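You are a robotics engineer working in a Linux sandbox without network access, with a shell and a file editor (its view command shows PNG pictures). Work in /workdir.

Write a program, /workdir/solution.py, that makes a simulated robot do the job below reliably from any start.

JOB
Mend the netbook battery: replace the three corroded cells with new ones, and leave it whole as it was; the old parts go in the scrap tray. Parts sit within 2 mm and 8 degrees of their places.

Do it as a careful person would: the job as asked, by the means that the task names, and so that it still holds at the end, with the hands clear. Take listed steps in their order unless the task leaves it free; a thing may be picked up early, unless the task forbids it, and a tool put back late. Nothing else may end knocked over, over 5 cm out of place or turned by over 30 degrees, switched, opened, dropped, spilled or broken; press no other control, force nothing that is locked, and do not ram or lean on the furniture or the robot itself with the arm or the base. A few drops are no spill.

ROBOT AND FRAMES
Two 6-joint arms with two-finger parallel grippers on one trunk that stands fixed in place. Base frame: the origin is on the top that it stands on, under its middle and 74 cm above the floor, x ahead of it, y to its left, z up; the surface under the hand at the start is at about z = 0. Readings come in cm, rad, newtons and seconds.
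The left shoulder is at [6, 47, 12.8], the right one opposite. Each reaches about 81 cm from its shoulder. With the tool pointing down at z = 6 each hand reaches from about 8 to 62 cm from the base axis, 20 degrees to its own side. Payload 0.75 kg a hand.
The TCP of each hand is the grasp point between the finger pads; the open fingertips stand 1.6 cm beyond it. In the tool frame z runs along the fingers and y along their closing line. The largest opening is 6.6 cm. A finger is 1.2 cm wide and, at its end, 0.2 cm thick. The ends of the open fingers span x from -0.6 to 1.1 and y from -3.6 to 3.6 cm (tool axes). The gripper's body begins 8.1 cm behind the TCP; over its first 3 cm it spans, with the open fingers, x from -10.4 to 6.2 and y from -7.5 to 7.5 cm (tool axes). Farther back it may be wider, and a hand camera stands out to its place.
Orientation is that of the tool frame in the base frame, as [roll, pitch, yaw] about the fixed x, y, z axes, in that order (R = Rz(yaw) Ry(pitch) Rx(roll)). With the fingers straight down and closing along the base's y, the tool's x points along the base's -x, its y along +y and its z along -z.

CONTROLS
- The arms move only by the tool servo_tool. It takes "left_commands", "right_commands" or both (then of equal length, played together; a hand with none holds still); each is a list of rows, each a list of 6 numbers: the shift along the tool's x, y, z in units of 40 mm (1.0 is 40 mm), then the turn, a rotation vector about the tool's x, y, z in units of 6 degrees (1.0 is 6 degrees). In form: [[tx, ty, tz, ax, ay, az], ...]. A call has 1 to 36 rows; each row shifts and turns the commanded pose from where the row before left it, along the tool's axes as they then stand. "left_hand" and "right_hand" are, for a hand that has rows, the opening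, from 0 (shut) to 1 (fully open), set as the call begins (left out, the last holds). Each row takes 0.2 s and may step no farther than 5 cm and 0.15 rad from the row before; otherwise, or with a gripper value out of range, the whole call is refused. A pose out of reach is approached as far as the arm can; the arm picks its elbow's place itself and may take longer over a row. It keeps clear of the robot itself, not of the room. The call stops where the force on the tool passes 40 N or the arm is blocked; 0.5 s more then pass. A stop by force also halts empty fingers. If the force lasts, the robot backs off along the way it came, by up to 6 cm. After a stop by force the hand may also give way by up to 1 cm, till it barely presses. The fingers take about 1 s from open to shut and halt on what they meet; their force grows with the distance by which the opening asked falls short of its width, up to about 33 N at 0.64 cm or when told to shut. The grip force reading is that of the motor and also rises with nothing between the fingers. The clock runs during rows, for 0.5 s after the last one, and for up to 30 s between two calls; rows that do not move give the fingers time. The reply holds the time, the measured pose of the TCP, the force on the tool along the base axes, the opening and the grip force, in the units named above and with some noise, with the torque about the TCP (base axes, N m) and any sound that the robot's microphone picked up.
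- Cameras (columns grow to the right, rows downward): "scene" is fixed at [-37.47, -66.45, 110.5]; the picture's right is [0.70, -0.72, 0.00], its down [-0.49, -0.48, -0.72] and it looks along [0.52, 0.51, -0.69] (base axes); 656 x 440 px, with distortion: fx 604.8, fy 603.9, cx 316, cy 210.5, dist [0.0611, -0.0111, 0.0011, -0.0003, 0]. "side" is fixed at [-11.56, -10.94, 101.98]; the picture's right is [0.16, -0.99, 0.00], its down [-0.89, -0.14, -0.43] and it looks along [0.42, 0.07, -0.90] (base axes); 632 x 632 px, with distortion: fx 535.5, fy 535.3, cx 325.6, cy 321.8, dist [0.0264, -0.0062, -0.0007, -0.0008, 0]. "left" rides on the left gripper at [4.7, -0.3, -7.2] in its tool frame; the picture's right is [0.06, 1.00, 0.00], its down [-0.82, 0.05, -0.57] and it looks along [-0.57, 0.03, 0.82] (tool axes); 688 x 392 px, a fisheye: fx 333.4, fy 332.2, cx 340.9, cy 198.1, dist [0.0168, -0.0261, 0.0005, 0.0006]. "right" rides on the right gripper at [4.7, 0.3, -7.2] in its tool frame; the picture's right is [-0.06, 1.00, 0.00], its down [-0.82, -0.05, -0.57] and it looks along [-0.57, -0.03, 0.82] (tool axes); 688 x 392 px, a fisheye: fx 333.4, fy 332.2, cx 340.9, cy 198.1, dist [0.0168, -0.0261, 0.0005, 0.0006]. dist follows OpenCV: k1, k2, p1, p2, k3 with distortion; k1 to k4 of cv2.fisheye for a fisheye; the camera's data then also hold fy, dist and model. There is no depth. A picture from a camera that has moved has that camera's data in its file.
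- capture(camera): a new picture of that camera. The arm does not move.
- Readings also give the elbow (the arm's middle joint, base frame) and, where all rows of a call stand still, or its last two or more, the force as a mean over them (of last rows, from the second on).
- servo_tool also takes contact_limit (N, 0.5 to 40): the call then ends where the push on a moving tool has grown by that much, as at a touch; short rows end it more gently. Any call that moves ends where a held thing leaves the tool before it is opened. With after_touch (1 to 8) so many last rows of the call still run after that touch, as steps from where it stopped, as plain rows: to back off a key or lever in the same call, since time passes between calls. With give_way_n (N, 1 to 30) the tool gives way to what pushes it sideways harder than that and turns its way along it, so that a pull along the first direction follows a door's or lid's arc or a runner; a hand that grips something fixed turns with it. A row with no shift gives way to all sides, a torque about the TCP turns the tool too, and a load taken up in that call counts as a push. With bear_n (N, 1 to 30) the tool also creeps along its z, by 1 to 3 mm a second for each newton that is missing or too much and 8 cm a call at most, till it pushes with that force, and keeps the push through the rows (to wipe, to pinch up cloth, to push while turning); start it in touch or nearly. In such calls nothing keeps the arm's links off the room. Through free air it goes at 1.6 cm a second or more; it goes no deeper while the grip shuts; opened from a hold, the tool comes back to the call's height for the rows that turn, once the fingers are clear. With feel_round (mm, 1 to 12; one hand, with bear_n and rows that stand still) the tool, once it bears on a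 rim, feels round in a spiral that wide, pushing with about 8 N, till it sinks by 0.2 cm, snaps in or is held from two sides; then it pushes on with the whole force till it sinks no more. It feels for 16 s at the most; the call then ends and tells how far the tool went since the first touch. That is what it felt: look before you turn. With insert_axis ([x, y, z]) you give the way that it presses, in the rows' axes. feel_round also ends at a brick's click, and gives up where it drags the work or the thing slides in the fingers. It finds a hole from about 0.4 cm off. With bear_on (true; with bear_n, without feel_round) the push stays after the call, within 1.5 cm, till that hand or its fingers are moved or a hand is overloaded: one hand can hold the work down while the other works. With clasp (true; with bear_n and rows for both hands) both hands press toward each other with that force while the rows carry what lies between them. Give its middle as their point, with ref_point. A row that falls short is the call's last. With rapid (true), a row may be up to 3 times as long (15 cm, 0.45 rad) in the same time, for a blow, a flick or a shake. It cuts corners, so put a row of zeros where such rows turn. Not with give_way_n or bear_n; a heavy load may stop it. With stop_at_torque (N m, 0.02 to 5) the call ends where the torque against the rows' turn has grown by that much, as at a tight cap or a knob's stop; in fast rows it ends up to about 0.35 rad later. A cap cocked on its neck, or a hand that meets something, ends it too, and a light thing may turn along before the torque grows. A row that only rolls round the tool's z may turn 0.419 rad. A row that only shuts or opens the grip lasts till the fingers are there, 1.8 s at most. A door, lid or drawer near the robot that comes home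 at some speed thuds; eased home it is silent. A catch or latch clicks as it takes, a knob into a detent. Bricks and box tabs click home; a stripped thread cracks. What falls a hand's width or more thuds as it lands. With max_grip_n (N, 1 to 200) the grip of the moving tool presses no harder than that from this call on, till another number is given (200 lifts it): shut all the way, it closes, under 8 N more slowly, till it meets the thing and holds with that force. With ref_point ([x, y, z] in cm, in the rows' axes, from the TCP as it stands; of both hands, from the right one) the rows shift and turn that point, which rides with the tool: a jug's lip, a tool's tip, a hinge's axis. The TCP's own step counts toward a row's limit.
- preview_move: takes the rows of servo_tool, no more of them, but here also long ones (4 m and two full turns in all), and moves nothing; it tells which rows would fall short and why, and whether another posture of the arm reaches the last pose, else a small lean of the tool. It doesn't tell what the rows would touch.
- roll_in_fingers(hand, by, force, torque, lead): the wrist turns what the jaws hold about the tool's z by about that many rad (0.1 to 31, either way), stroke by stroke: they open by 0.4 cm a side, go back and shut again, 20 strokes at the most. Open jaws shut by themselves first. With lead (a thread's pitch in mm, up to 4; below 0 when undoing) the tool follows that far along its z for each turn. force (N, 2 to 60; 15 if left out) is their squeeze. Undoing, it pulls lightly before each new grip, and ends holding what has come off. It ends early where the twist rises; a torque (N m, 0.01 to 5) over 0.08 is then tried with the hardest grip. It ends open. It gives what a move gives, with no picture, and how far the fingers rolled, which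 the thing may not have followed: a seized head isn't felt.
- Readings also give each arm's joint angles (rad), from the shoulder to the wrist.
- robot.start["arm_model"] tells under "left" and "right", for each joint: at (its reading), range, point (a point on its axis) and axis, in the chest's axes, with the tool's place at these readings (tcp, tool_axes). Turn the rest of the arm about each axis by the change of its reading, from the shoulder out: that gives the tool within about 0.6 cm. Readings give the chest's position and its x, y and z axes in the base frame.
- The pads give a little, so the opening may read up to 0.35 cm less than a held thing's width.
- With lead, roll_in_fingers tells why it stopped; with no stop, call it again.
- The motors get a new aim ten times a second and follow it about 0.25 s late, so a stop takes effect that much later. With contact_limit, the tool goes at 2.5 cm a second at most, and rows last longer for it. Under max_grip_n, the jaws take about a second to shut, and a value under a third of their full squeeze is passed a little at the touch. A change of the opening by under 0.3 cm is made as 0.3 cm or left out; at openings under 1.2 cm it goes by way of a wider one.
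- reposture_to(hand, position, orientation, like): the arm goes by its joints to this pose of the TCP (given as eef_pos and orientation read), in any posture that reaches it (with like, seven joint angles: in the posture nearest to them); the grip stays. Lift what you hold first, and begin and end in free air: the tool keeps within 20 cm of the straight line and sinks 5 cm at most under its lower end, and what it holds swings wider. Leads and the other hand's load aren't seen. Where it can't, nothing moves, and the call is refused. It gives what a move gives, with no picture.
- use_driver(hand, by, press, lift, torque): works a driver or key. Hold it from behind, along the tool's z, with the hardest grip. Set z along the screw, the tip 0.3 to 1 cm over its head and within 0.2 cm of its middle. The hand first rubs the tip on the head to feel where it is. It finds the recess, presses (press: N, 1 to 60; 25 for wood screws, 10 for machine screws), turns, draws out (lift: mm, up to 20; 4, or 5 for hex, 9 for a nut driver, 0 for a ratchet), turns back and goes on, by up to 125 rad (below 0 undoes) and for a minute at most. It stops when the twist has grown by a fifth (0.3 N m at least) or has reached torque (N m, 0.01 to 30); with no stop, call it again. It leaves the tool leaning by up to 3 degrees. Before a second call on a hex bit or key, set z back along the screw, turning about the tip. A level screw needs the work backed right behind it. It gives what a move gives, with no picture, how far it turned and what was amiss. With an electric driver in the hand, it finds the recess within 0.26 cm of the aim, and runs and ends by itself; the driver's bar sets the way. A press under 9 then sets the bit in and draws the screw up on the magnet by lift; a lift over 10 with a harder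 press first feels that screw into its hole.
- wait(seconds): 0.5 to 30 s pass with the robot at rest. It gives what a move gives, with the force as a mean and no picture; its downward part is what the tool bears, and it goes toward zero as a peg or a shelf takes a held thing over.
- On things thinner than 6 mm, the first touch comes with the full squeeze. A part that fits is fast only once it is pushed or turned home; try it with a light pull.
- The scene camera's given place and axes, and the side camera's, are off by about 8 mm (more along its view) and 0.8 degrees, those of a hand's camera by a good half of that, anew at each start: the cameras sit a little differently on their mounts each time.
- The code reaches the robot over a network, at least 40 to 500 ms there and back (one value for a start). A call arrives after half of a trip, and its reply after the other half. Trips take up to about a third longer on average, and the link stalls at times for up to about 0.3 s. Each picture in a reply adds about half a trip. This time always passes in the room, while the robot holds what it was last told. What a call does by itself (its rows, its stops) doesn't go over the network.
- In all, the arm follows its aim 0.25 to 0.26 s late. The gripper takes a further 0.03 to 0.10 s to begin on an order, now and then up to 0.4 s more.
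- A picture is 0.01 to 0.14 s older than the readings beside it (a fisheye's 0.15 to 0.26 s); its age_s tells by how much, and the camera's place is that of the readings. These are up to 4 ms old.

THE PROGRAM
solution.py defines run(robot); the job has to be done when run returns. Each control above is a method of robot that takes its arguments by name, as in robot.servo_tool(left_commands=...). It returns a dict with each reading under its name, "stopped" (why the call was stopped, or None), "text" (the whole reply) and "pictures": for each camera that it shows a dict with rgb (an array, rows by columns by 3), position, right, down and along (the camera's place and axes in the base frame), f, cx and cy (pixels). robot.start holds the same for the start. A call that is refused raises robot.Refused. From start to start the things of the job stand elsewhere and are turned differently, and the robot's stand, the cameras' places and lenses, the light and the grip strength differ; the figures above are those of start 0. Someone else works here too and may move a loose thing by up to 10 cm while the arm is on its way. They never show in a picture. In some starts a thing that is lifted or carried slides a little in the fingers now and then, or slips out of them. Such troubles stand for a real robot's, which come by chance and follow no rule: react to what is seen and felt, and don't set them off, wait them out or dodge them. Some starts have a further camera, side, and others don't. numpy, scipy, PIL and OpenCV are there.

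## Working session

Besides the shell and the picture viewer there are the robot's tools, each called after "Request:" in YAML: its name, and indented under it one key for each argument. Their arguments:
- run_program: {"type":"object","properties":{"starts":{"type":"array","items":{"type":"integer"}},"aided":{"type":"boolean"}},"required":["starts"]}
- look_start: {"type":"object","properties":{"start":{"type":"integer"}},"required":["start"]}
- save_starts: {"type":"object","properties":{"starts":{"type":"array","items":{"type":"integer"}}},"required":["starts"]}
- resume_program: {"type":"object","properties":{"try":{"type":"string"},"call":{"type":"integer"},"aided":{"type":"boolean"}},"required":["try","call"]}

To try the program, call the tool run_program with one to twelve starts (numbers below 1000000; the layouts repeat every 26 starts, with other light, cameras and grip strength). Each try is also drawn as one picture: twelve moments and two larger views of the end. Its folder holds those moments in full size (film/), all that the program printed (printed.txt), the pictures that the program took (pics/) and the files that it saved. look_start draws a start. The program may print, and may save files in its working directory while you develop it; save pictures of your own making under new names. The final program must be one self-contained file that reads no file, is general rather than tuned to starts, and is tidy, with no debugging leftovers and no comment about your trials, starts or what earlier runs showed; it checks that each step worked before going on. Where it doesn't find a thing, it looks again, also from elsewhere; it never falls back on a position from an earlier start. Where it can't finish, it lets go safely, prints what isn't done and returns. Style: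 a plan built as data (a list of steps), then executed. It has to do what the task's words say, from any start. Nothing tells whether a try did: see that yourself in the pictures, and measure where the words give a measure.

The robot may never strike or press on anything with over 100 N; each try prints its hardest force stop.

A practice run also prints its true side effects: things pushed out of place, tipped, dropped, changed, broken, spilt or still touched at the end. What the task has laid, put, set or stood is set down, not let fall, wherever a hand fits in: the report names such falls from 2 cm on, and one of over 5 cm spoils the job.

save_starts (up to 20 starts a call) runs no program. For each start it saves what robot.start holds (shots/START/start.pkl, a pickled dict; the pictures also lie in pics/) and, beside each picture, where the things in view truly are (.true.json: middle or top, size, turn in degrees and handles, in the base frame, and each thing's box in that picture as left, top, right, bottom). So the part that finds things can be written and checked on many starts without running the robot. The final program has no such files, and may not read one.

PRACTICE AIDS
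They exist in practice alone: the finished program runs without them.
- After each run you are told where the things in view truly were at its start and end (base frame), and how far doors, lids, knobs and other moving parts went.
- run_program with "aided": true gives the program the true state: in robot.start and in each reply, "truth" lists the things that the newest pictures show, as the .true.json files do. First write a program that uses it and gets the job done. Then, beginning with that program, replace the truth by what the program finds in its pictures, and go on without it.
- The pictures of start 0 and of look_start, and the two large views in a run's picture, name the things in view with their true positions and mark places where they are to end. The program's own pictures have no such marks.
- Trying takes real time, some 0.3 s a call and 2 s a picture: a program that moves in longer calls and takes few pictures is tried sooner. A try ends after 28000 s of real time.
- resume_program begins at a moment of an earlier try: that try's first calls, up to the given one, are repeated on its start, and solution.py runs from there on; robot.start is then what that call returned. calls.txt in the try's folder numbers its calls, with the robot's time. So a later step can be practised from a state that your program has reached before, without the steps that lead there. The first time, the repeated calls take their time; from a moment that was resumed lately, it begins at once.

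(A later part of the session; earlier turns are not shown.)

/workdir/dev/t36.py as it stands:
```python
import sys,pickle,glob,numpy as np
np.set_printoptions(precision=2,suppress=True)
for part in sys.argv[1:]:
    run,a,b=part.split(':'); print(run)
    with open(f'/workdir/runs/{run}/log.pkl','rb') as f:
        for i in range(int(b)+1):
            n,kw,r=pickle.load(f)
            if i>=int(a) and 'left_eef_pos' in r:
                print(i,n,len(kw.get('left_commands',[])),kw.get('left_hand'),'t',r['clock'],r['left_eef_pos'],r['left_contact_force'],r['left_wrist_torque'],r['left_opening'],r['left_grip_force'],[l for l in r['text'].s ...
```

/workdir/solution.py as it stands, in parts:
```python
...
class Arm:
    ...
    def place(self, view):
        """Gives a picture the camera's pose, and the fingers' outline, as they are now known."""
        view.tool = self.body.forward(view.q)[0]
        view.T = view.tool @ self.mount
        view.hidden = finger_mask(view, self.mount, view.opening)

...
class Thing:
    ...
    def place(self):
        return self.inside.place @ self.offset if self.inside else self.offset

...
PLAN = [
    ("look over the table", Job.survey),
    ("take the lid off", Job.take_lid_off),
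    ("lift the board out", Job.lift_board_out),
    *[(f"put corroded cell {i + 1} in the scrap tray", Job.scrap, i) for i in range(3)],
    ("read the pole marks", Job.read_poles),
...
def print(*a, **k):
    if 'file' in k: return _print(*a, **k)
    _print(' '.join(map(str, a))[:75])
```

```bash
cd /workdir; awk '/STEP put the board back/{f=1} f' runs/042_start215/notes.txt | grep -E "lower|seated|push|STEP|sink|settle" | cut -c1-150; python3 dev/t36.py 042_start215:355:373 | cut -c1-150; echo; for r in 042_start216 042_start214 042_start213; do awk '/STEP put the lid on/{f=1} f' runs/$r/notes.txt | grep -E "lower|push" | cut -c1-150; done
```

```text
[267] STEP put the board back t 439
[273]    settle l z 1.44 [-0.08 -0.08  0.05  0.13]
[276]    settle l z 1.26 [-0.03 -0.09  0.02  0.12]
[284]    settle l z 3.82 [ 0.01 -0.01 -0.04 -0.02]
[286]    settle l z 3.65 [ 0.05 -0.02 -0.09  0.06]
[295]    sink dz 0.46 [-0.16  0.11 -0.16  0.49  0.94 -0.17] [-1.4  2.3  7.3]
[298]   lower False (30.98 17.81 2.11 y-88.9 p0.0) [0.1  0.18 0.7  0.37]
[302]    settle l z 3.82 [ 0.   -0.01 -0.05 -0.04]
[304]    settle l z 3.65 [-0.01  0.01 -0.07 -0.  ]
[311]    sink dz 0.39 [-0.18  0.15 -0.09  0.23  1.14  0.16] [-4.5  6.1  6.3]
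[314]   lower False (30.98 17.79 2.13 y-89.0 p0.0) [0.17 0.2  0.71 0.46]
[318]    settle l z 3.80 [-0.04 -0.07 -0.09 -0.11]
[320]    settle l z 3.64 [ 0.07 -0.   -0.1  -0.09]
[331]    sink dz 0.13 [ 0.    0.    0.17 -0.35  0.99  0.12] [-1.6  0.4  3. ]
[333]   lower True (30.98 17.78 2.13 y-88.9 p0.0) [0.02 0.08 0.09 0.49]
[337]   seated [0.01 0.03 0.14 0.17] sh 0.77 iv 0.87 n 153 sd [0.01 0.01 0.05]
[337] STEP put the lid on t 541
[342]    settle l z 3.01 [ 0.02 -0.1  -0.   -0.32]
[344]    settle l z 2.83 [-0.01 -0.03  0.03  0.16]
[352]    settle l z 3.72 [-0.03  0.01 -0.14  0.31]
[354]    settle l z 2.92 [-0.05 -0.01 -0.08 -0.22]
[360]    sink dz 0.08 [-0.04 -0.04  0.19 -0.53  0.75  0.19] [-3.8  3.9  2.3]
[362]   lower True (30.90 17.84 0.88 y-89.1 p0.0) [0.04 0.01 0.13 0.22]
[364] STEP press the lid till it clicks t 582
[368]    settle l z 4.13 [-0.08 -0.03 -0.02  0.14]
[370]    push l -4.0 tip [30.89 17.88  3.59] [ 0.9  0.2 10.1] heard: snap True
[371] STEP look the work over t 593
[376] STEP take the hands away t 600
042_start215
355 servo_tool 4 None t 567.5 [30.49, 15.92, 4.35] [0.5, 0.6, 3.6] [0.18, 0.26, 0.07] 3.48 33.2 []
356 servo_tool 4 None t 569.1 [30.41, 15.9, 4.26] [0.2, 0.7, 2.6] [0.21, 0.2, 0.01] 3.48 32.6 []
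357 servo_tool 4 None t 570.7 [30.46, 15.81, 4.24] [0.6, -0.4, 2.5] [0.17, 0.27, 0.07] 3.48 32.6 []
358 servo_tool 4 None t 572.2 [30.45, 15.74, 4.22] [0.3, -0.4, 2.7] [0.17, 0.25, 0.07] 3.48 32.9 []
359 servo_tool 4 None t 573.8 [30.54, 15.87, 4.21] [-5.9, 7.0, -0.3] [-0.3, -0.14, 0.05] 3.48 32.9 []
360 servo_tool 5 None t 575.6 [30.53, 15.91, 3.71] [-3.8, 3.9, 2.3] [-0.06, -0.15, 0.08] 3.48 33.5 []
361 servo_tool 4 None t 577.2 [30.49, 15.83, 3.24] [3.7, -3.5, 6.1] [0.57, 0.25, -0.04] 3.48 33.0 []
363 servo_tool 3 0.6287878787878789 t 579.8 [30.5, 15.82, 3.24] [0.8, -1.0, 1.4] [0.25, 0.19, 0.03] 4.17 0.1 ['heard: snap']
364 servo_tool 8 None t 582.3 [30.42, 15.66, 7.56] [1.0, -1.1, -6.9] [-0.3, -0.15, 0.0] 4.17 0.0 []
365 servo_tool 5 1.0 t 584.1 [30.58, 9.26, 10.46] [-6.7, 11.3, -2.8] [-0.24, -0.23, -0.04] 6.58 0.1 []
367 servo_tool 6 0.0 t 586.5 [30.48, 18.81, 6.56] [8.4, -9.7, -1.2] [0.31, 0.11, 0.0] 0.0 22.7 []
368 servo_tool 3 None t 587.9 [30.47, 18.83, 5.64] [1.2, -1.2, 5.5] [0.18, 0.24, 0.04] 0.0 22.8 []
369 servo_tool 6 None t 589.9 [30.43, 18.85, 5.09] [0.5, -1.4, 7.2] [0.25, 0.1, -0.02] 0.0 22.8 []
370 servo_tool 2 None t 591.1 [30.43, 18.86, 5.09] [0.9, 0.2, 10.1] [0.0, -0.14, 0.0] 0.0 22.6 []
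371 servo_tool 6 None t 593.0 [30.37, 18.76, 6.05] [1.3, -0.3, -7.6] [-0.17, -0.23, -0.03] 0.0 22.4 []
372 servo_tool 4 None t 594.6 [30.34, 18.8, 7.56] [0.7, -0.4, -7.1] [-0.32, -0.11, 0.01] 0.0 22.9 []
373 servo_tool 6 1.0 t 596.6 [30.51, 9.18, 10.65] [-6.6, 11.2, -3.2] [-0.25, -0.22, -0.05] 6.58 0.1 []

[352]   lower True (30.49 22.34 0.91 y-90.8 p0.0) [0.03 0.02 0.12 0.36]
[360]    push l -4.0 tip [30.55 22.4   3.56] [-3.   2.2  8.1]  True
[361]    push l -4.0 tip [30.57 22.41  3.55] [-2.7  2.5  9.8]  True
[362]    push l -4.0 tip [30.52 22.41  3.43] [ 2.5 -2.9 16.7] heard: snap True
[328]   lower True (31.51 19.24 0.93 y-86.7 p0.0) [0.02 0.04 0.16 0.68]
[336]    push l -4.0 tip [31.4 19.3  3.5] [ 0.5 -0.7  6.4]  True
[337]    push l -4.0 tip [31.4  19.3   3.48] [ 1.4 -1.7 13.5]  True
[338]    push l -4.0 tip [31.4  19.3   3.47] [ 0.9 -0.9 15.9]  True
[339]    push l -4.0 tip [31.41 19.3   3.47] [ 2.2 -2.5 22.7]  True
[340]    push l -4.0 tip [31.42 19.31  3.46] [ 6.1 -6.4 25.1]  True
[341]    push l -4.0 tip [31.41 19.31  3.36] [ 1.3 -2.1 23.9] heard: snap True
[345]   lower True (31.29 18.02 0.93 y-88.5 p0.0) [0.11 0.18 0.13 0.17]
[355]    push l -4.0 tip [31.46 17.83  3.54] [-4.2  3.6  5.9]  True
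[356]    push l -4.0 tip [31.47 17.83  3.53] [-4.   2.3 11.1]  True
[357]    push l -4.0 tip [31.46 17.84  3.53] [ 0.9 -1.5 13.8]  True
[358]    push l -4.0 tip [31.42 17.87  3.44] [ 2.6 -4.5 18.7] heard: snap True
```

```bash
cd /workdir; ls -d runs/*start152 runs/*start157; for r in $(ls -d runs/*start152 runs/*start157); do echo $r; awk '/STEP press the lid/{f=1} f' $r/notes.txt | grep -E "push" | cut -c1-90 | head -12 | awk '{printf "%s/%s ", $8,$11} END {print ""}'; done; ls runs/042_start215
```

```text
runs/035_start152
runs/035_start157
runs/036_start152
runs/037_start152
runs/038_start152
runs/038_start157
runs/035_start152
3.59]/-2.9 3.59]/15. 3.58]/-2. 3.58]/-0.4 3.58]/-4.4 3.57]/-0.6 3.57]/-1.6 3.6/0. 3.55]/8.9] 3.54]/-2.1 3.54]/17.8] 3.53]/-5.2 
runs/035_start157
3.56]/6. 3.55]/8.5] 3.55]/-3.6 3.54]/-2.3 3.55]/21.2] 3.55]/-5.2 3.55]/27.9] 3.54]/-2.3 3.56]/-1. 3.53]/8. 3.53]/-0.4 3.53]/16.1] 
runs/036_start152

runs/037_start152

runs/038_start152
3.59]/-2.3 3.58]/-0.6 3.47]/-2.7 
runs/038_start157
3.55]/-1.4 3.53]/-4. 3.52]/-5.1 3.44]/0.9 
calls.txt
film
film.png
log.pkl
notes.txt
pics
printed.txt
solution.pyawk: fatal: cannot open file `runs/036_start152/notes.txt' for reading: No such file or directory
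awk: fatal: cannot open file `runs/037_start152/notes.txt' for reading: No such file or directory
```

```bash
cd /workdir; for r in runs/036_start152 runs/037_start152; do echo == $r; ls $r; head -c 2500 $r/printed.txt; tail -45 $r/solution.py | head -60; done
```

```text
== runs/036_start152
calls.txt
film
film.png
printed.txt
solution.py
None [-2.0, 2.8, 3.5] [30.72, 18.09, 5.09] []
None [-1.1, 1.6, 22.6] [31.0, 17.74, 5.06] []
None [-1.6, 3.0, 28.7] [31.07, 17.69, 5.06] []
None [-3.0, 2.6, 34.5] [31.14, 17.54, 5.08] []
None [0.0, -0.2, 36.1] [31.17, 17.49, 5.08] []
stopped in row 3 (left hand): the force on the tool passed its limit at 44 N (the readings [-0.1, 1.0, 0.1] [31.46, 17.11, 5.09] ['stops so far: 1, the hardest at 44 N']
stopped in row 5 (left hand): the force on the tool passed its limit at 43 N (the readings [0.3, -1.7, -0.5] [32.47, 15.85, 5.1] ['stops so far: 2, the hardest at 44 N']
stopped in row 4 (left hand): the force on the tool passed its limit at 44 N (the readings [4.6, -3.1, -1.0] [33.59, 14.48, 5.11] ['stops so far: 3, the hardest at 44 N']
def run(robot):
    def show(r):
        print(r["stopped"] and r["stopped"][:90], r["left_contact_force"], r["left_eef_pos"], [l for l in r["text"].splitlines() if "heard" in l or "hardest" in l or "bear" in l])
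        return "snap" in r["text"]
    show(robot.servo_tool(left_commands=[[0] * 6] * 2))
    for n in (20, 25, 30):
        if show(robot.servo_tool(left_commands=[[0] * 6] * 15, bear_n=n)): return
    if show(robot.servo_tool(left_commands=[[0, 0, 0, 0, 0, 0.5], [0, 0, 0, 0, 0, -0.5]] * 6, bear_n=30)): return
    for step in (0.15, 0.25, 0.4):
        if show(robot.servo_tool(left_commands=[[0, 0, step, 0, 0, 0]] * 20)): return
== runs/037_start152
calls.txt
film
film.png
pics
printed.txt
solution.py
None [-1.7, 1.4, 4.8] [30.75, 14.81, 3.07] 3.49 []
None [1.6, -1.8, -10.0] [30.39, 15.27, 6.44] 3.49 []
def run(robot):
    def show(r):
        print(r["stopped"] and r["stopped"][:90], r["left_contact_force"], r["left_eef_pos"], r["left_opening"], [l for l in r["text"].splitlines() if "heard" in l])
    show(robot.servo_tool(left_commands=[[0] * 6] * 3, left_hand=0))
    show(robot.servo_tool(left_commands=[[0, 0, -0.1, 0, 0, 0]] * 12 + [[0] * 6] * 5))
    robot.capture(camera="left")
```

```bash
cd /workdir; cat src/00_head.py src/20_vision.py; sed -n '/^def cell_model/,$p' src/30_models.py | tail -5; ls src
```

```text
import copy

import cv2
import numpy as np
from scipy.optimize import least_squares
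from scipy.spatial.transform import Rotation

# ---------------------------------------------------------------- pictures

WOOD = np.array([165.0, 140.0, 92.0])
# Each kind of edge: colour weights that read higher inside than outside, and the least step.
# A spotted thing's edge is any change of colour.
EDGE_KINDS = {
    "dark": ((-1.0, 0.0, 0.55), 14),
    "finger": ((-1.0, -0.3, 0.3), 25),
    "white": ((0.2, 0.3, 0.5), 25),
    "green": ((-1.0, 1.0, 0.0), 12),
    "red": ((1.0, -1.0, 0.0), 25),
    "gold": ((1.0, 0.3, -0.6), 25),
    "spotted": ((0.0, 0.0, 0.0), 15),
}


class View:
    """A picture with its lens model; T is the camera's stated pose in the base frame."""

    def __init__(self, picture):
        self.raw = np.asarray(picture["rgb"], np.float32)
        self.rgb = self.raw
        self.size = np.array(self.raw.shape[1::-1])
        self.f = np.array([picture["f"], picture.get("fy", picture["f"])])
        self.c = np.array([picture["cx"], picture["cy"]])
        self.k = np.r_[picture.get("dist", []), np.zeros(5)][:5]
        self.fisheye = picture.get("model") == "fisheye"
        axes = np.c_[picture["right"], picture["down"], picture["along"]]
        self.T = pose(Rotation.from_matrix(axes).as_matrix(), picture["position"])
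        self.hidden = np.zeros(self.raw.shape[:2], bool)

    def balance(self, gain=np.ones(3)):
        """Gives the table top its usual colour; keeps the gain given where too little of it shows."""
        v, u = np.mgrid[2:self.size[1]:8, 2:self.size[0]:8]
        uv = np.stack([u, v], -1)
        downward = self.rays(uv) @ self.T[2, :3] < -0.6
        px = self.raw[v, u][downward & self.sees(uv)]
        r, g, b = px.T + 1
        wood = (r > 60) & (g / r > 0.62) & (g / r < 1.04) & (b / g < 0.84) & (b / g > 0.36)
        if wood.sum() > 150:
            gain = WOOD / np.median(px[wood], axis=0)
        self.rgb = (self.raw * gain).astype(np.float32)
        return gain

    def _bend(self, m):
        k = self.k
        r2 = (m * m).sum(-1, keepdims=True)
        if self.fisheye:
            return m * (1 + r2 * (k[0] + r2 * (k[1] + r2 * (k[2] + r2 * k[3]))))
        skew = 2 * m.prod(-1, keepdims=True) * k[[2, 3]] + (r2 + 2 * m * m) * k[[3, 2]]
        return m * (1 + r2 * (k[0] + r2 * (k[1] + r2 * k[4]))) + skew

    def project(self, P):
        """Pixels of points given in the camera's frame."""
        if self.fisheye:
            r = norm(P[..., :2], axis=-1, keepdims=True) + 1e-9
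            m = P[..., :2] / r * np.minimum(np.arctan2(r, P[..., 2:]), 1.6)
        else:
            m = np.clip(P[..., :2] / np.maximum(P[..., 2:], 1e-3), -1.3, 1.3)
        return self._bend(m) * self.f + self.c

    def rays(self, uv):
        target = (np.asarray(uv, float) - self.c) / self.f
        m = target.copy()
        for _ in range(8):
            m += target - self._bend(m)
        if self.fisheye:
            angle = norm(m, axis=-1, keepdims=True) + 1e-9
            return np.concatenate([m / angle * np.sin(angle), np.cos(angle)], -1)
        return unit(np.concatenate([m, np.ones_like(m[..., :1])], -1))

    def sees(self, uv, margin=3):
        """Which pixels lie in the picture and are not behind the fingers."""
        inside = ((uv > margin) & (uv < self.size - 1 - margin)).all(-1)
        if self.fisheye:
            inside &= norm((uv - self.c) / self.f, axis=-1) < 1.0
        ij = np.clip(np.rint(uv).astype(int), 0, self.size - 1)
        return inside & ~self.hidden[ij[..., 1], ij[..., 0]]

    def without(self, T, boxes):
        """This view with a thing at T (in the camera's frame) blanked out."""
        mask = self.hidden.astype(np.uint8)
        for lo, hi in boxes:
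            cuts = np.linspace(lo[0], hi[0], int(hi[0] - lo[0]) + 2)
            for ends in zip(cuts, cuts[1:]):
                corners = [(x, y, z) for x in ends for y in (lo[1], hi[1]) for z in (lo[2], hi[2])]
                hull = cv2.convexHull(np.rint(self.project(apply(T, corners))).astype(np.int32))
                cv2.fillConvexPoly(mask, hull, 1)
                cv2.polylines(mask, [hull], True, 1, 5)
        view = copy.copy(self)
        view.hidden = mask > 0
        return view

    def sample(self, uv):
        flat_uv = uv.reshape(-1, uv.shape[-2], 2).astype(np.float32)
        colours = cv2.remap(self.rgb, flat_uv[..., 0], flat_uv[..., 1], cv2.INTER_LINEAR,
                            borderMode=cv2.BORDER_REPLICATE)
        return colours.reshape(uv.shape[:-1] + (3,))


class Edges:
    """Points on a thing's edges, each with its tangent, its inward direction and its kind."""

    def __init__(self, P=(), along=(), inward=(), kind=()):
        self.P, self.along, self.inward = (np.reshape(a, (-1, 3)).astype(float) for a in (P, along, inward))
        self.kind = np.broadcast_to(np.asarray(kind, "U8"), len(self.P))

    def __add__(self, other):
        return Edges(*(np.concatenate([getattr(self, a), getattr(other, a)])
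                       for a in ("P", "along", "inward", "kind")))

    def __getitem__(self, keep):
        return Edges(self.P[keep], self.along[keep], self.inward[keep], self.kind[keep])

    def __len__(self):
        return len(self.P)


def line(a, b, inward, kind, step=0.3, trim=0.12):
    a, b = np.array(a, float), np.array(b, float)
    length = norm(b - a)
    n = max(1, int(round(length / step)))
    trim = min(trim / length, 0.4)
    t = trim + (1 - 2 * trim) * (np.arange(n) + 0.5) / n
    return Edges(a + t[:, None] * (b - a), np.tile((b - a) / length, (n, 1)), np.tile(inward, (n, 1)), kind)


def rectangle(x0, x1, y0, y1, z, kind, step=0.3, end_step=0.15):
    return (line((x0, y0, z), (x1, y0, z), Y, kind, step) + line((x0, y1, z), (x1, y1, z), -Y, kind, step)
            + line((x0, y0, z), (x0, y1, z), X, kind, end_step)
            + line((x1, y0, z), (x1, y1, z), -X, kind, end_step))


def arc(centre, u, v, radius, kind, count=16, inward=None, angles=(0, 360)):
    a = np.radians(angles[0] + (angles[1] - angles[0]) * (np.arange(count) + 0.5) / count)[:, None]
    out = np.cos(a) * u + np.sin(a) * v
    inward = -out if inward is None else np.tile(inward, (count, 1))
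    return Edges(centre + radius * out, np.cos(a) * v - np.sin(a) * u, inward, kind)


def box(x, y, z):
    """A box from three ranges; a single number stands for plus and minus that much."""
    return np.array([(-r, r) if np.isscalar(r) else sorted(r) for r in (x, y, z)], float).T


def box_entry(eye, points, boxes):
    """Where the sight line to each point first enters a box, as a share of the way there."""
    first = np.full(len(points), np.inf)
    d = points - eye
    d = np.where(np.abs(d) < 1e-9, 1e-9, d)
    for lo, hi in boxes:
        a, b = (lo - eye) / d, (hi - eye) / d
        near, far = np.minimum(a, b).max(1), np.maximum(a, b).min(1)
        first = np.where((near < far) & (far > 0), np.minimum(first, near), first)
    return first


def outline(boxes, eye, kind, others=(), step=0.4, end_step=0.15):
    """The edges of these boxes that stand out against the background, seen from eye."""
    edges = Edges()
    for lo, hi in boxes:
        for axis in range(3):
            i, j = (axis + 1) % 3, (axis + 2) % 3
            for si, sj in ((0, 0), (0, 1), (1, 0), (1, 1)):
                a = lo.copy()
                a[i], a[j] = (lo, hi)[si][i], (lo, hi)[sj][j]
                ni, nj = np.eye(3)[i] * (2 * si - 1), np.eye(3)[j] * (2 * sj - 1)
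                if (ni @ (eye - a) > 0) != (nj @ (eye - a) > 0):
                    b = a.copy()
                    b[axis] = hi[axis]
                    edges += line(a, b, -(ni + nj), kind, end_step if axis else step)
    sight = edges.P - eye
    out = unit(np.cross(edges.along, sight))
    out *= -np.sign((out * edges.inward).sum(1, keepdims=True))
    edges.inward = -out
    clear = np.ones(len(edges), bool)
    for gap in (0.001, 0.012):
        beside = edges.P + out * gap * norm(sight, axis=1, keepdims=True)
        clear &= np.isinf(box_entry(eye, beside, list(boxes) + list(others)))
    return edges[clear]


def unhidden(edges, eye, boxes, margin=0.1):
    """The edge points that these boxes do not cover."""
    keep = np.ones(len(edges), bool)
    for side in (-margin, 0, margin):
        keep &= box_entry(eye, edges.P + side * unit(edges.inward), boxes) > 0.997
    return edges[keep]


def edge_profiles(view, T, edges, reach):
    """How strongly the picture shows each edge at every pixel along its normal."""
    P = apply(T, edges.P)
    uv = view.project(P)
    tangent = unit(view.project(P + 0.01 * edges.along @ T[:3, :3].T) - uv)
    normal = tangent[:, ::-1] * (1, -1)
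    inward = view.project(P + 0.01 * edges.inward @ T[:3, :3].T) - uv
    normal *= np.where((normal * inward).sum(1, keepdims=True) > 0, -1, 1)
    steps = np.arange(-reach - 3, reach + 4)
    track = uv[:, None] + steps[None, :, None] * normal[:, None]
    colours = sum(view.sample(track + side * tangent[:, None]) for side in (-1.2, 0, 1.2)) / 3
    weights = np.array([EDGE_KINDS[k][0] for k in edges.kind])
    least = np.array([EDGE_KINDS[k][1] for k in edges.kind])[:, None]
    slope = colours[:, 2:-4] - colours[:, 4:-2] + 0.5 * (colours[:, 1:-5] - colours[:, 5:-1])
    step = colours[:, :-6] - colours[:, 6:]
    slope, step = (np.where(edges.kind[:, None] == "spotted", norm(change, axis=-1),
                            np.einsum("nsc,nc->ns", change, weights)) for change in (slope, step))
    dark = np.isin(edges.kind, ("dark", "finger"))[:, None]
    grey = np.abs(colours[:, :-6, 0] - colours[:, :-6, 2])
    fitting = np.where(dark, np.clip((42 - grey) / 18, 0, 1) * np.clip((150 - colours[:, :-6, 1]) / 30, 0, 1), 1)
    strength = np.clip(slope / least, 0, None) * (step > least) * fitting * view.sees(track[:, 3:-3])
    return uv, normal, slope, strength


def pixel_jacobian(view, T, edges, uv, normal):
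    """Pixels that each edge point moves along its normal for a twist in the thing's frame."""
    moves = [np.broadcast_to(e, edges.P.shape) for e in np.eye(3)] + [np.cross(e, edges.P) for e in np.eye(3)]
    return np.stack([((view.project(apply(T, edges.P + 1e-4 * m)) - uv) * normal).sum(1) / 1e-4
                     for m in moves], 1)


class Fit:
    """A thing's pose in the camera's frame with its covariance.

    in_view is the share of its edges that could be seen, share how many of those were found."""

    def __init__(self, T, in_view=0.0, share=0.0, count=0, cov=np.eye(6)):
        self.T, self.in_view, self.share, self.count, self.cov = T, in_view, share, count, cov
        self.sd = np.sqrt(np.diag(cov))


def visible_edges(view, T, model):
    edges = model(inv(T)[:3, 3])
    return edges[view.sees(view.project(apply(T, edges.P)))]


def search_pose(view, T, model, ranges):
    """The best pose on a grid of twists round T; ranges gives (half range, step) by twist index."""
    edges = visible_edges(view, T, model)
    if len(edges) < 8:
        return T
    grids = np.meshgrid(*[np.arange(-round(r / s), round(r / s) + 1) * s for r, s in ranges.values()])
    twists = np.zeros((grids[0].size, 6))
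    twists[:, list(ranges)] = np.stack([g.ravel() for g in grids], 1)
    uv, normal, _, _ = edge_profiles(view, T, edges, 0)
    moved = twists @ pixel_jacobian(view, T, edges, uv, normal).T
    reach = int(min(np.abs(moved).max(), 90)) + 1
    strength = np.minimum(edge_profiles(view, T, edges, reach)[3], 2.5).astype(np.float32)
    strength = cv2.GaussianBlur(cv2.dilate(strength, np.ones((1, 3))), (9, 1), 2)
    index = np.clip(np.rint(moved).astype(int) + reach, 0, 2 * reach)
    score = strength[np.arange(len(edges)), index].sum(1)
    return T @ from_twist(twists[score.argmax()])


def find_edges(view, T, edges, reach):
    """The offset in pixels of the likeliest picture edge from each model edge."""
    uv, normal, slope, strength = edge_profiles(view, T, edges, reach + 1)
    offsets = np.arange(-reach, reach + 1)
    peak = (slope[:, 1:-1] >= slope[:, :-2]) & (slope[:, 1:-1] >= slope[:, 2:])
    score = np.sqrt(strength[:, 1:-1]) * peak * np.exp(-0.5 * (offsets / (0.8 * reach)) ** 2)
    rows, best = np.arange(len(edges)), score.argmax(1)
    a, b, c = (slope[rows, best + i] for i in range(3))
    offset = offsets[best] + np.clip(0.5 * (a - c) / np.minimum(a - 2 * b + c, -1e-6), -0.5, 0.5)
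    return uv, normal, offset, score[rows, best] > 0.3


def fit_pose(view, prior, model, sd, start=None, reaches=(12, 8, 5, 3, 3)):
    """Refines a pose on the picture's edges; sd says how far it may stray from the prior."""
    T = prior if start is None else start
    for reach in reaches:
        edges = visible_edges(view, T, model)
        if len(edges) < 8:
            return Fit(T)
        uv, normal, offset, found = find_edges(view, T, edges, reach)
        J = pixel_jacobian(view, T, edges, uv, normal)
        strayed, step = to_twist(inv(prior) @ T), np.zeros(6)
        for scale in np.geomspace(reach, max(0.5, reach / 6), 5):
            w = found / (1 + ((offset - J @ step) / scale) ** 2) ** 2 / 1.5
            H = J.T @ (J * w[:, None]) + np.diag(sd ** -2.0)
            step = np.linalg.solve(H, J.T @ (w * offset) - strayed / sd ** 2)
        T = T @ from_twist(step)
    good = found & (np.abs(offset - J @ step) < np.clip(0.09 * view.f[0] / norm(apply(T, edges.P), axis=1), 1.2, 2.5))
    lengthwise = np.abs(edges.along[:, 0]) > 0.7
    share = min([good.mean()] + [good[group].mean() for group in (lengthwise, ~lengthwise) if group.sum() > 8])
    return Fit(T, len(edges) / len(model(inv(T)[:3, 3])), share, int(good.sum()), inv(H))


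            edges += line(ends[0], ends[1], -out, wrapper, 0.2) + line(ends[1], ends[2], -out, "red", 0.15)
        return edges

    return model

00_head.py
10_geometry.py
20_vision.py
25_hand.py
30_models.py
40_arm.py
50_table.py
60_worker.py
70_job.py
```

```bash
cd /workdir; cat src/50_table.py
```

```text
# ---------------------------------------------------------------- finding things on the table

GRID = 0.25  # cm per cell of a map
TABLE = np.array([[-4.0, -28.0], [72.0, 72.0]])  # the part of the table that is mapped
LYING = spread((1.0, 1.0, 0.08), (0.4, 0.3, 6))  # how well the pose of a thing on the table is known
COLOURS = ("wood", "dark", "white", "green", "red", "brown", "pale")
BESIDE_SHOULDER = 52.0  # from this y on, pale wood is taken for a wall rather than for glare


def colour_classes(rgb):
    """One layer for each of COLOURS; a pixel may belong to none, and pale is a kind of wood."""
    r, g, b = np.moveaxis(cv2.GaussianBlur(rgb, (0, 0), 0.8) + 1, -1, 0)
    green = (g > 1.16 * r) & (g > 1.1 * b) & (g - r > 10)
    red = (g < 0.5 * r) & (b > 0.55 * g) & (r > 60)
    grey = (b > 0.74 * r) & ~green
    wood = (g > 0.765 * r) & (g < 0.95 * r) & (b > 0.4 * r) & ~grey & (r > 60)
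    brown = (g < 0.765 * r) & ~red & ~grey & (r > 40)
    dark = (grey & (g < 100)) | ((r < 45) & ~green)
    return np.stack([wood, dark, grey & (g >= 100), green, red, brown, wood & (b > 0.67 * r)], -1).astype(np.float32)


def grid_points(area, z):
    x, y = np.meshgrid(*(np.arange(lo, hi, GRID) for lo, hi in area.T), indexing="ij")
    return np.stack([x, y, np.full_like(x, z)], -1)


def top_view(view, area, z):
    """The picture's colour classes laid on a level plane, and how steeply each place is seen."""
    P = apply(inv(view.T), grid_points(area, z))
    uv = view.project(P)
    seen = view.sees(uv) & (P[..., 2] > 0)
    layers = colour_classes(view.rgb)
    maps = np.dstack([cv2.remap(layers[..., i:i + 4], *np.float32(np.moveaxis(uv, -1, 0)), cv2.INTER_LINEAR)
                      for i in (0, 4)])
    return maps * seen[..., None], seen * (view.T[2, 3] - z) / norm(P, axis=-1)


def disc(cm):
    size = int(cm / GRID) // 2 * 2 + 1
    return cv2.getStructuringElement(cv2.MORPH_ELLIPSE, (size, size))


def broad(mask, cm):
    """The parts of a map that are at least this wide."""
    return cv2.morphologyEx(mask.astype(np.uint8), cv2.MORPH_OPEN, disc(cm)) > 0


def patch(x, y, mirror=False):
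    """Sample points over a rectangle, with its mirror images in both axes if asked."""
    lo, hi = box(x, y, 0)[:, :2]
    axes = [np.linspace(a, b, min(int((b - a) / 0.45) + 2, 8)) for a, b in zip(lo, hi)]
    points = np.stack(np.meshgrid(*axes), -1).reshape(-1, 2)
    return np.concatenate([points * flip for flip in ((1, 1), (1, -1), (-1, 1), (-1, -1))])[::3] if mirror else points


class Kind:
    """How one kind of thing looks and is held.

    pattern lists (colours, weight, points) as seen from above on the level pattern_z; its first entry covers the
    middle. rest_z is the origin's height on the table. The fingertips hold it at the height pinch, where it is
    width wide."""

    def __init__(self, name, model, boxes, pattern, pattern_z, period=180, rest_z=0.0, width=0.0, pinch=0.0,
                 least_in_view=0.5):
        self.name, self.model, self.boxes, self.pattern, self.pattern_z = name, model, boxes, pattern, pattern_z
        self.period, self.rest_z, self.width, self.pinch = period, rest_z, width, pinch
        self.least_in_view = least_in_view
        self.half, self.top = np.max(boxes, (0, 1))[:2], np.max(boxes, (0, 1))[2]
        self.spine = np.linspace(-1, 1, 15)[:, None] * (self.half[0] - self.half[1] / 2) * X


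def cell_kind(name, wrapper, colours, weight, pinch):
    around = np.r_[patch((0, 3), (1.7, 2.1), True), patch((4.2, 4.6), (0, 0.5), True)]
    pattern = [(colours, weight, patch((-2.9, 2.1), 0.5)), (["red"], 0.75 - weight, patch((2.7, 3.1), 0.45)),
               (["wood", "dark"], 0.25, around)]
    return Kind(name, cell_model(wrapper), CELL_BOXES, pattern, 1.0, 360, CELL_RADIUS, 1.8, pinch, 0.85)


LABELLED = [(["white"], 0.35, patch(5.4, 1.0)), (["dark"], 0.4, patch((6.7, 10.6), (0.2, 1.3), True)),
            (["wood"], 0.25, patch((0, 10), (4.6, 5.0), True))]
PACK = Kind("battery", pack_model, PACK_BOXES, LABELLED, 3.4, least_in_view=0.4)
LID = Kind("lid", lid_model, LID_BOXES, LABELLED, 2.5, width=3.6, pinch=0.7)
CASE = Kind("case", case_model([]), CASE_BOXES,
            [(["dark", "green", "brown", "red"], 0.25, patch(6, 0.7)),
             (["dark"], 0.25, patch((0, 11), (1.3, 1.6), True)), (["dark"], 0.25, patch((11.4, 13.2), (0, 0.9), True)),
             (["wood"], 0.25, np.r_[patch((0, 12), (3.2, 3.6), True), patch((14.6, 15), (0, 1), True)])], 0.9)
BOARD = Kind("board", board_model, [PLATE, BLOCK],
             [(["white"], 0.3, patch(0.9, 0.3)), (["green"], 0.45, patch((2.3, 7.5), (0.1, 0.6), True)),
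              (["wood"], 0.25, patch((0, 7), (1.7, 2.1), True))], 0.5, width=1.41, pinch=0.48)
NEW_CELL = cell_kind("new cell", "green", ["green"], 0.5, -0.38)
OLD_CELL = cell_kind("corroded cell", "spotted", ["brown", "white"], 0.3, -0.46)
TRAY = Kind("scrap tray", tray_model, TRAY_BOXES,
            [(["red", "brown", "white", "dark"], 0.1, patch(3, 4)),
             (["red"], 0.55, np.r_[patch((4.7, 5.1), (0, 5.2), True), patch((0, 4.2), (5.7, 6.1), True)]),
             (["wood"], 0.35, np.r_[patch((6.3, 6.7), (0, 5.2), True), patch((0, 4.2), (7.3, 7.7), True)])], 2.0)


def pattern_matches(view, kind, area, most=5):
    """Poses on the table where the picture's colours suit this kind of thing, the best first."""
    layers, steep = top_view(view, area, kind.pattern_z)
    seen = steep > 0.3
    maps = [layers[..., [COLOURS.index(c) for c in colours]].sum(-1) * seen for colours, _, _ in kind.pattern]
    backdrop = broad(layers[..., 1:3].sum(-1) > 0.5, 9)
    key = cv2.dilate(np.uint8((maps[0] > 0.5) & ~backdrop), disc(0.8)) > 0
    centres = np.argwhere(key[::2, ::2]) * 2
    yaws = np.arange(0, kind.period, 5.0)
    score = np.zeros((len(yaws), len(centres)))
    pad = int(16 / GRID)
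    for (_, weight, points), match in zip(kind.pattern, maps):
        votes = np.pad(2 * match - seen, pad).astype(np.float32)
        stride = (votes.shape[1], 1)
        for row, yaw in zip(score, yaws):
            offsets = np.rint(points @ turn(Z, yaw)[:2, :2].T / GRID).astype(int) @ stride
            row += weight * votes.ravel()[((centres + pad) @ stride)[:, None] + offsets].mean(1)
    found = []
    while len(centres) and len(found) < most and score.max() > 0.35:
        i, j = np.unravel_index(score.argmax(), score.shape)
        found.append(flat(*(area[0] + centres[j] * GRID), yaws[i], kind.rest_z))
        local = (centres - centres[j]) * GRID @ turn(Z, yaws[i])[:2, :2]
        score[:, (np.abs(local) < kind.boxes[0][1, :2] + 0.4).all(1)] = 0
    return found


def fit_near(view, model, place, sd, search=(0.8, 0.8, 0, 6)):
    """Fits a model round a place in the base frame; search gives the range in x, y, z and yaw."""
    prior = inv(view.T) @ place
    fine = max(0.05, 0.006 * norm(prior[:3, 3]))
    ranges = {0: (search[0], 2 * fine), 1: (search[1], fine), 2: (search[2], 0.7), 5: (np.radians(search[3]), 0.015)}
    fit = fit_pose(view, prior, model, sd, search_pose(view, prior, model, ranges))
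    fit.place = view.T @ fit.T
    return fit


def sound(fit, within=0.15, count=30):
    return fit.share > 0.6 and fit.count > count and fit.sd[:2].max() < within


def sightings(view, kind, model=None, rough=False):
    """Fits of all things of a kind in this picture; rough allows for an uncalibrated arm or a thing that lies high."""
    sd, search = (spread(1.5, 4), (1.6, 1.0, 2.8, 5)) if rough else (LYING, (0.9, 0.8, 0, 7))
    model = model or kind.model
    fits = [fit_near(view, model, T, sd, search) for T in pattern_matches(view, kind, TABLE)]
    fits = [fit_near(view, model, fit.place, sd, search) if rough and 0.3 < fit.share < 0.8 else fit for fit in fits]
    return [fit for fit in fits if sound(fit, 0.3) and fit.in_view > kind.least_in_view]


def face(fit, place):
    """Turns the fit of a thing whose ends look alike so that it points the way of this place."""
    if fit.place[:3, 0] @ place[:3, 0] < 0:
        flip = np.diag([-1.0, -1.0, 1.0, -1.0, -1.0, 1.0])
        fit.T, fit.place, fit.cov = fit.T @ flat(0, 0, 180), fit.place @ flat(0, 0, 180), flip @ fit.cov @ flip
    return fit


def distance_map(mask):
    """How far each place is from the mask; negative inside it."""
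    outside, inside = (cv2.distanceTransform(np.uint8(m), cv2.DIST_L2, 5) for m in (~mask, mask))
    return (outside - inside) * GRID


def map_values(values, points):
    ij = np.clip(np.rint((points[..., :2] - TABLE[0]) / GRID).astype(int), 0, np.array(values.shape) - 1)
    return values[ij[..., 0], ij[..., 1]]


def box_gap(place, half, points):
    """How far points lie beside a rectangle of these half sizes."""
    return norm(np.maximum(np.abs(apply(inv(place), points)[..., :2]) - half, 0), axis=-1)


class Table:
    """Where the table is bare, and how far each place is from the walls, the leaflet and other tall things."""

    def __init__(self, views=()):
        self.points = grid_points(TABLE, 0.0)
        wood, low = np.zeros((2,) + self.points.shape[:2], bool)
        for view in views:
            layers, steep = top_view(view, TABLE, 0.0)
            wall = layers[..., 6] * (self.points[..., 1] > BESIDE_SHOULDER)
            wood |= broad((layers[..., 0] - wall > 0.6) & (steep > 0.45), 1.0)
            low |= broad((layers[..., 4:6].sum(-1) > 0.5) & (steep > 0.45), 2.5)
        labels = cv2.connectedComponents(np.uint8(wood))[1]
        self.bare = wood & (labels == np.bincount(labels.ravel(), wood.ravel()).argmax())
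        self.from_tall = distance_map(broad(~self.bare & ~low, 7.5))

    def free_places(self, thing, others):
        """Places where a long thing could lie with room for the fingers, the nearest and roomiest first."""
        taken = ~self.bare
        for other in others:
            taken |= box_gap(other.place, other.kind.half, self.points) == 0
        room = distance_map(taken)
        centres = self.points[::4, ::4].reshape(-1, 3)
        found = []
        for angle in (0, -20, 20, -45, 45, -70, 70, 90):
            yaw = yaw_of(thing.place) + angle
            spines = centres[:, None] + apply(flat(0, 0, yaw), thing.kind.spine)
            gap = map_values(room, spines).min(1) - thing.kind.half[1]
            cost = 0.2 * norm(centres - thing.place[:3, 3], axis=1) + 0.03 * abs(angle) - 6 * np.minimum(gap, 3.2)
            found += [(cost[i], *centres[i, :2], yaw) for i in np.flatnonzero(gap > 1.2)]
        return (flat(x, y, yaw, thing.kind.rest_z) for _, x, y, yaw in sorted(found)[:1500])
```

```bash
cd /workdir; grep -H "slipped" runs/*/printed.txt | sed 's/runs\///; s/\/printed.txt//' | awk -F: '{print $1, $3}' | awk '{k=$3" "$4; c[k]++; r[k]=r[k]" "$1} END {for (k in c) print k, c[k], r[k]}' | cut -c1-600; ls runs | wc -l
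```

```text
new cell 23  030_start105 030_start105 030_start105 030_start110 030_start116 030_start116 030_start119 031_start106 031_start106 031_start106 031_start113 031_start113 031_start113 031_start121 031_start123 031_start123 033_start140 033_start147 033_start147 035_start155 039_start170 040_start189 042_start213
corroded cell 26  030_start105 030_start110 030_start110 030_start110 030_start116 030_start116 030_start119 030_start119 030_start119 031_start106 031_start106 031_start109 031_start109 031_start113 031_start113 031_start123 031_start123 031_start123 033_start147 035_start151 035_start155 038_start165 038_start167 039_start181 040_start192 040_start192
lid slipped 13  030_start105 030_start110 030_start110 030_start116 030_start119 031_start106 031_start106 031_start113 031_start113 031_start121 031_start123 035_start148 038_start167
board slipped 12  030_start105 030_start110 030_start110 030_start116 030_start116 030_start119 031_start106 031_start106 031_start113 031_start121 031_start123 041_start195
171
```

```bash
cd /workdir; cat > /tmp/e.py <<'E'
p='/workdir/src/00_head.py'
s=open(p).read()
doc='''"""Mends the netbook battery: three corroded cells go to the scrap tray and three new ones take their place.

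The left hand does the work and finds everything with its own camera; the right hand holds the case down while
the lid is pulled off. PLAN, at the end, lists the steps. Lengths are in cm."""

'''
if not s.startswith('"""'): open(p,'w').write(doc+s)
E
python3 /tmp/e.py; cat src/*.py > solution.py; awk 'length>120' solution.py; wc -l solution.py; grep -nE "open\(|pickle|truth|note\(|TODO|debug|start [0-9]|imwrite|savefig|\.save" solution.py; grep -n "print(" solution.py
python3 - <<'E'
import ast,collections
src=open('/workdir/solution.py').read(); t=ast.parse(src)
defs=[n.name for n in ast.walk(t) if isinstance(n,(ast.FunctionDef,ast.ClassDef))]
defs+=[x.id for n in t.body if isinstance(n,ast.Assign) for tt in n.targets for x in ast.walk(tt) if isinstance(x,ast.Name)]
used=collections.Counter([n.id for n in ast.walk(t) if isinstance(n,ast.Name) and isinstance(n.ctx,ast.Load)]+[n.attr for n in ast.walk(t) if isinstance(n,ast.Attribute)])
print('unused:',[d for d in defs if not used[d] and not d.startswith('__')])
E
md5sum solution.py; cp solution.py dev/final_v1.py
```

```text
1774 solution.py
1763:            print(f"{title}: {trouble}")
1772:            print("Not done:", "; ".join(title for title, *_ in PLAN[done:]))
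1774:    print("The battery is mended.")
unused: ['run']
b4d1f22d8026abf4c582059fb2deea30  solution.py
```

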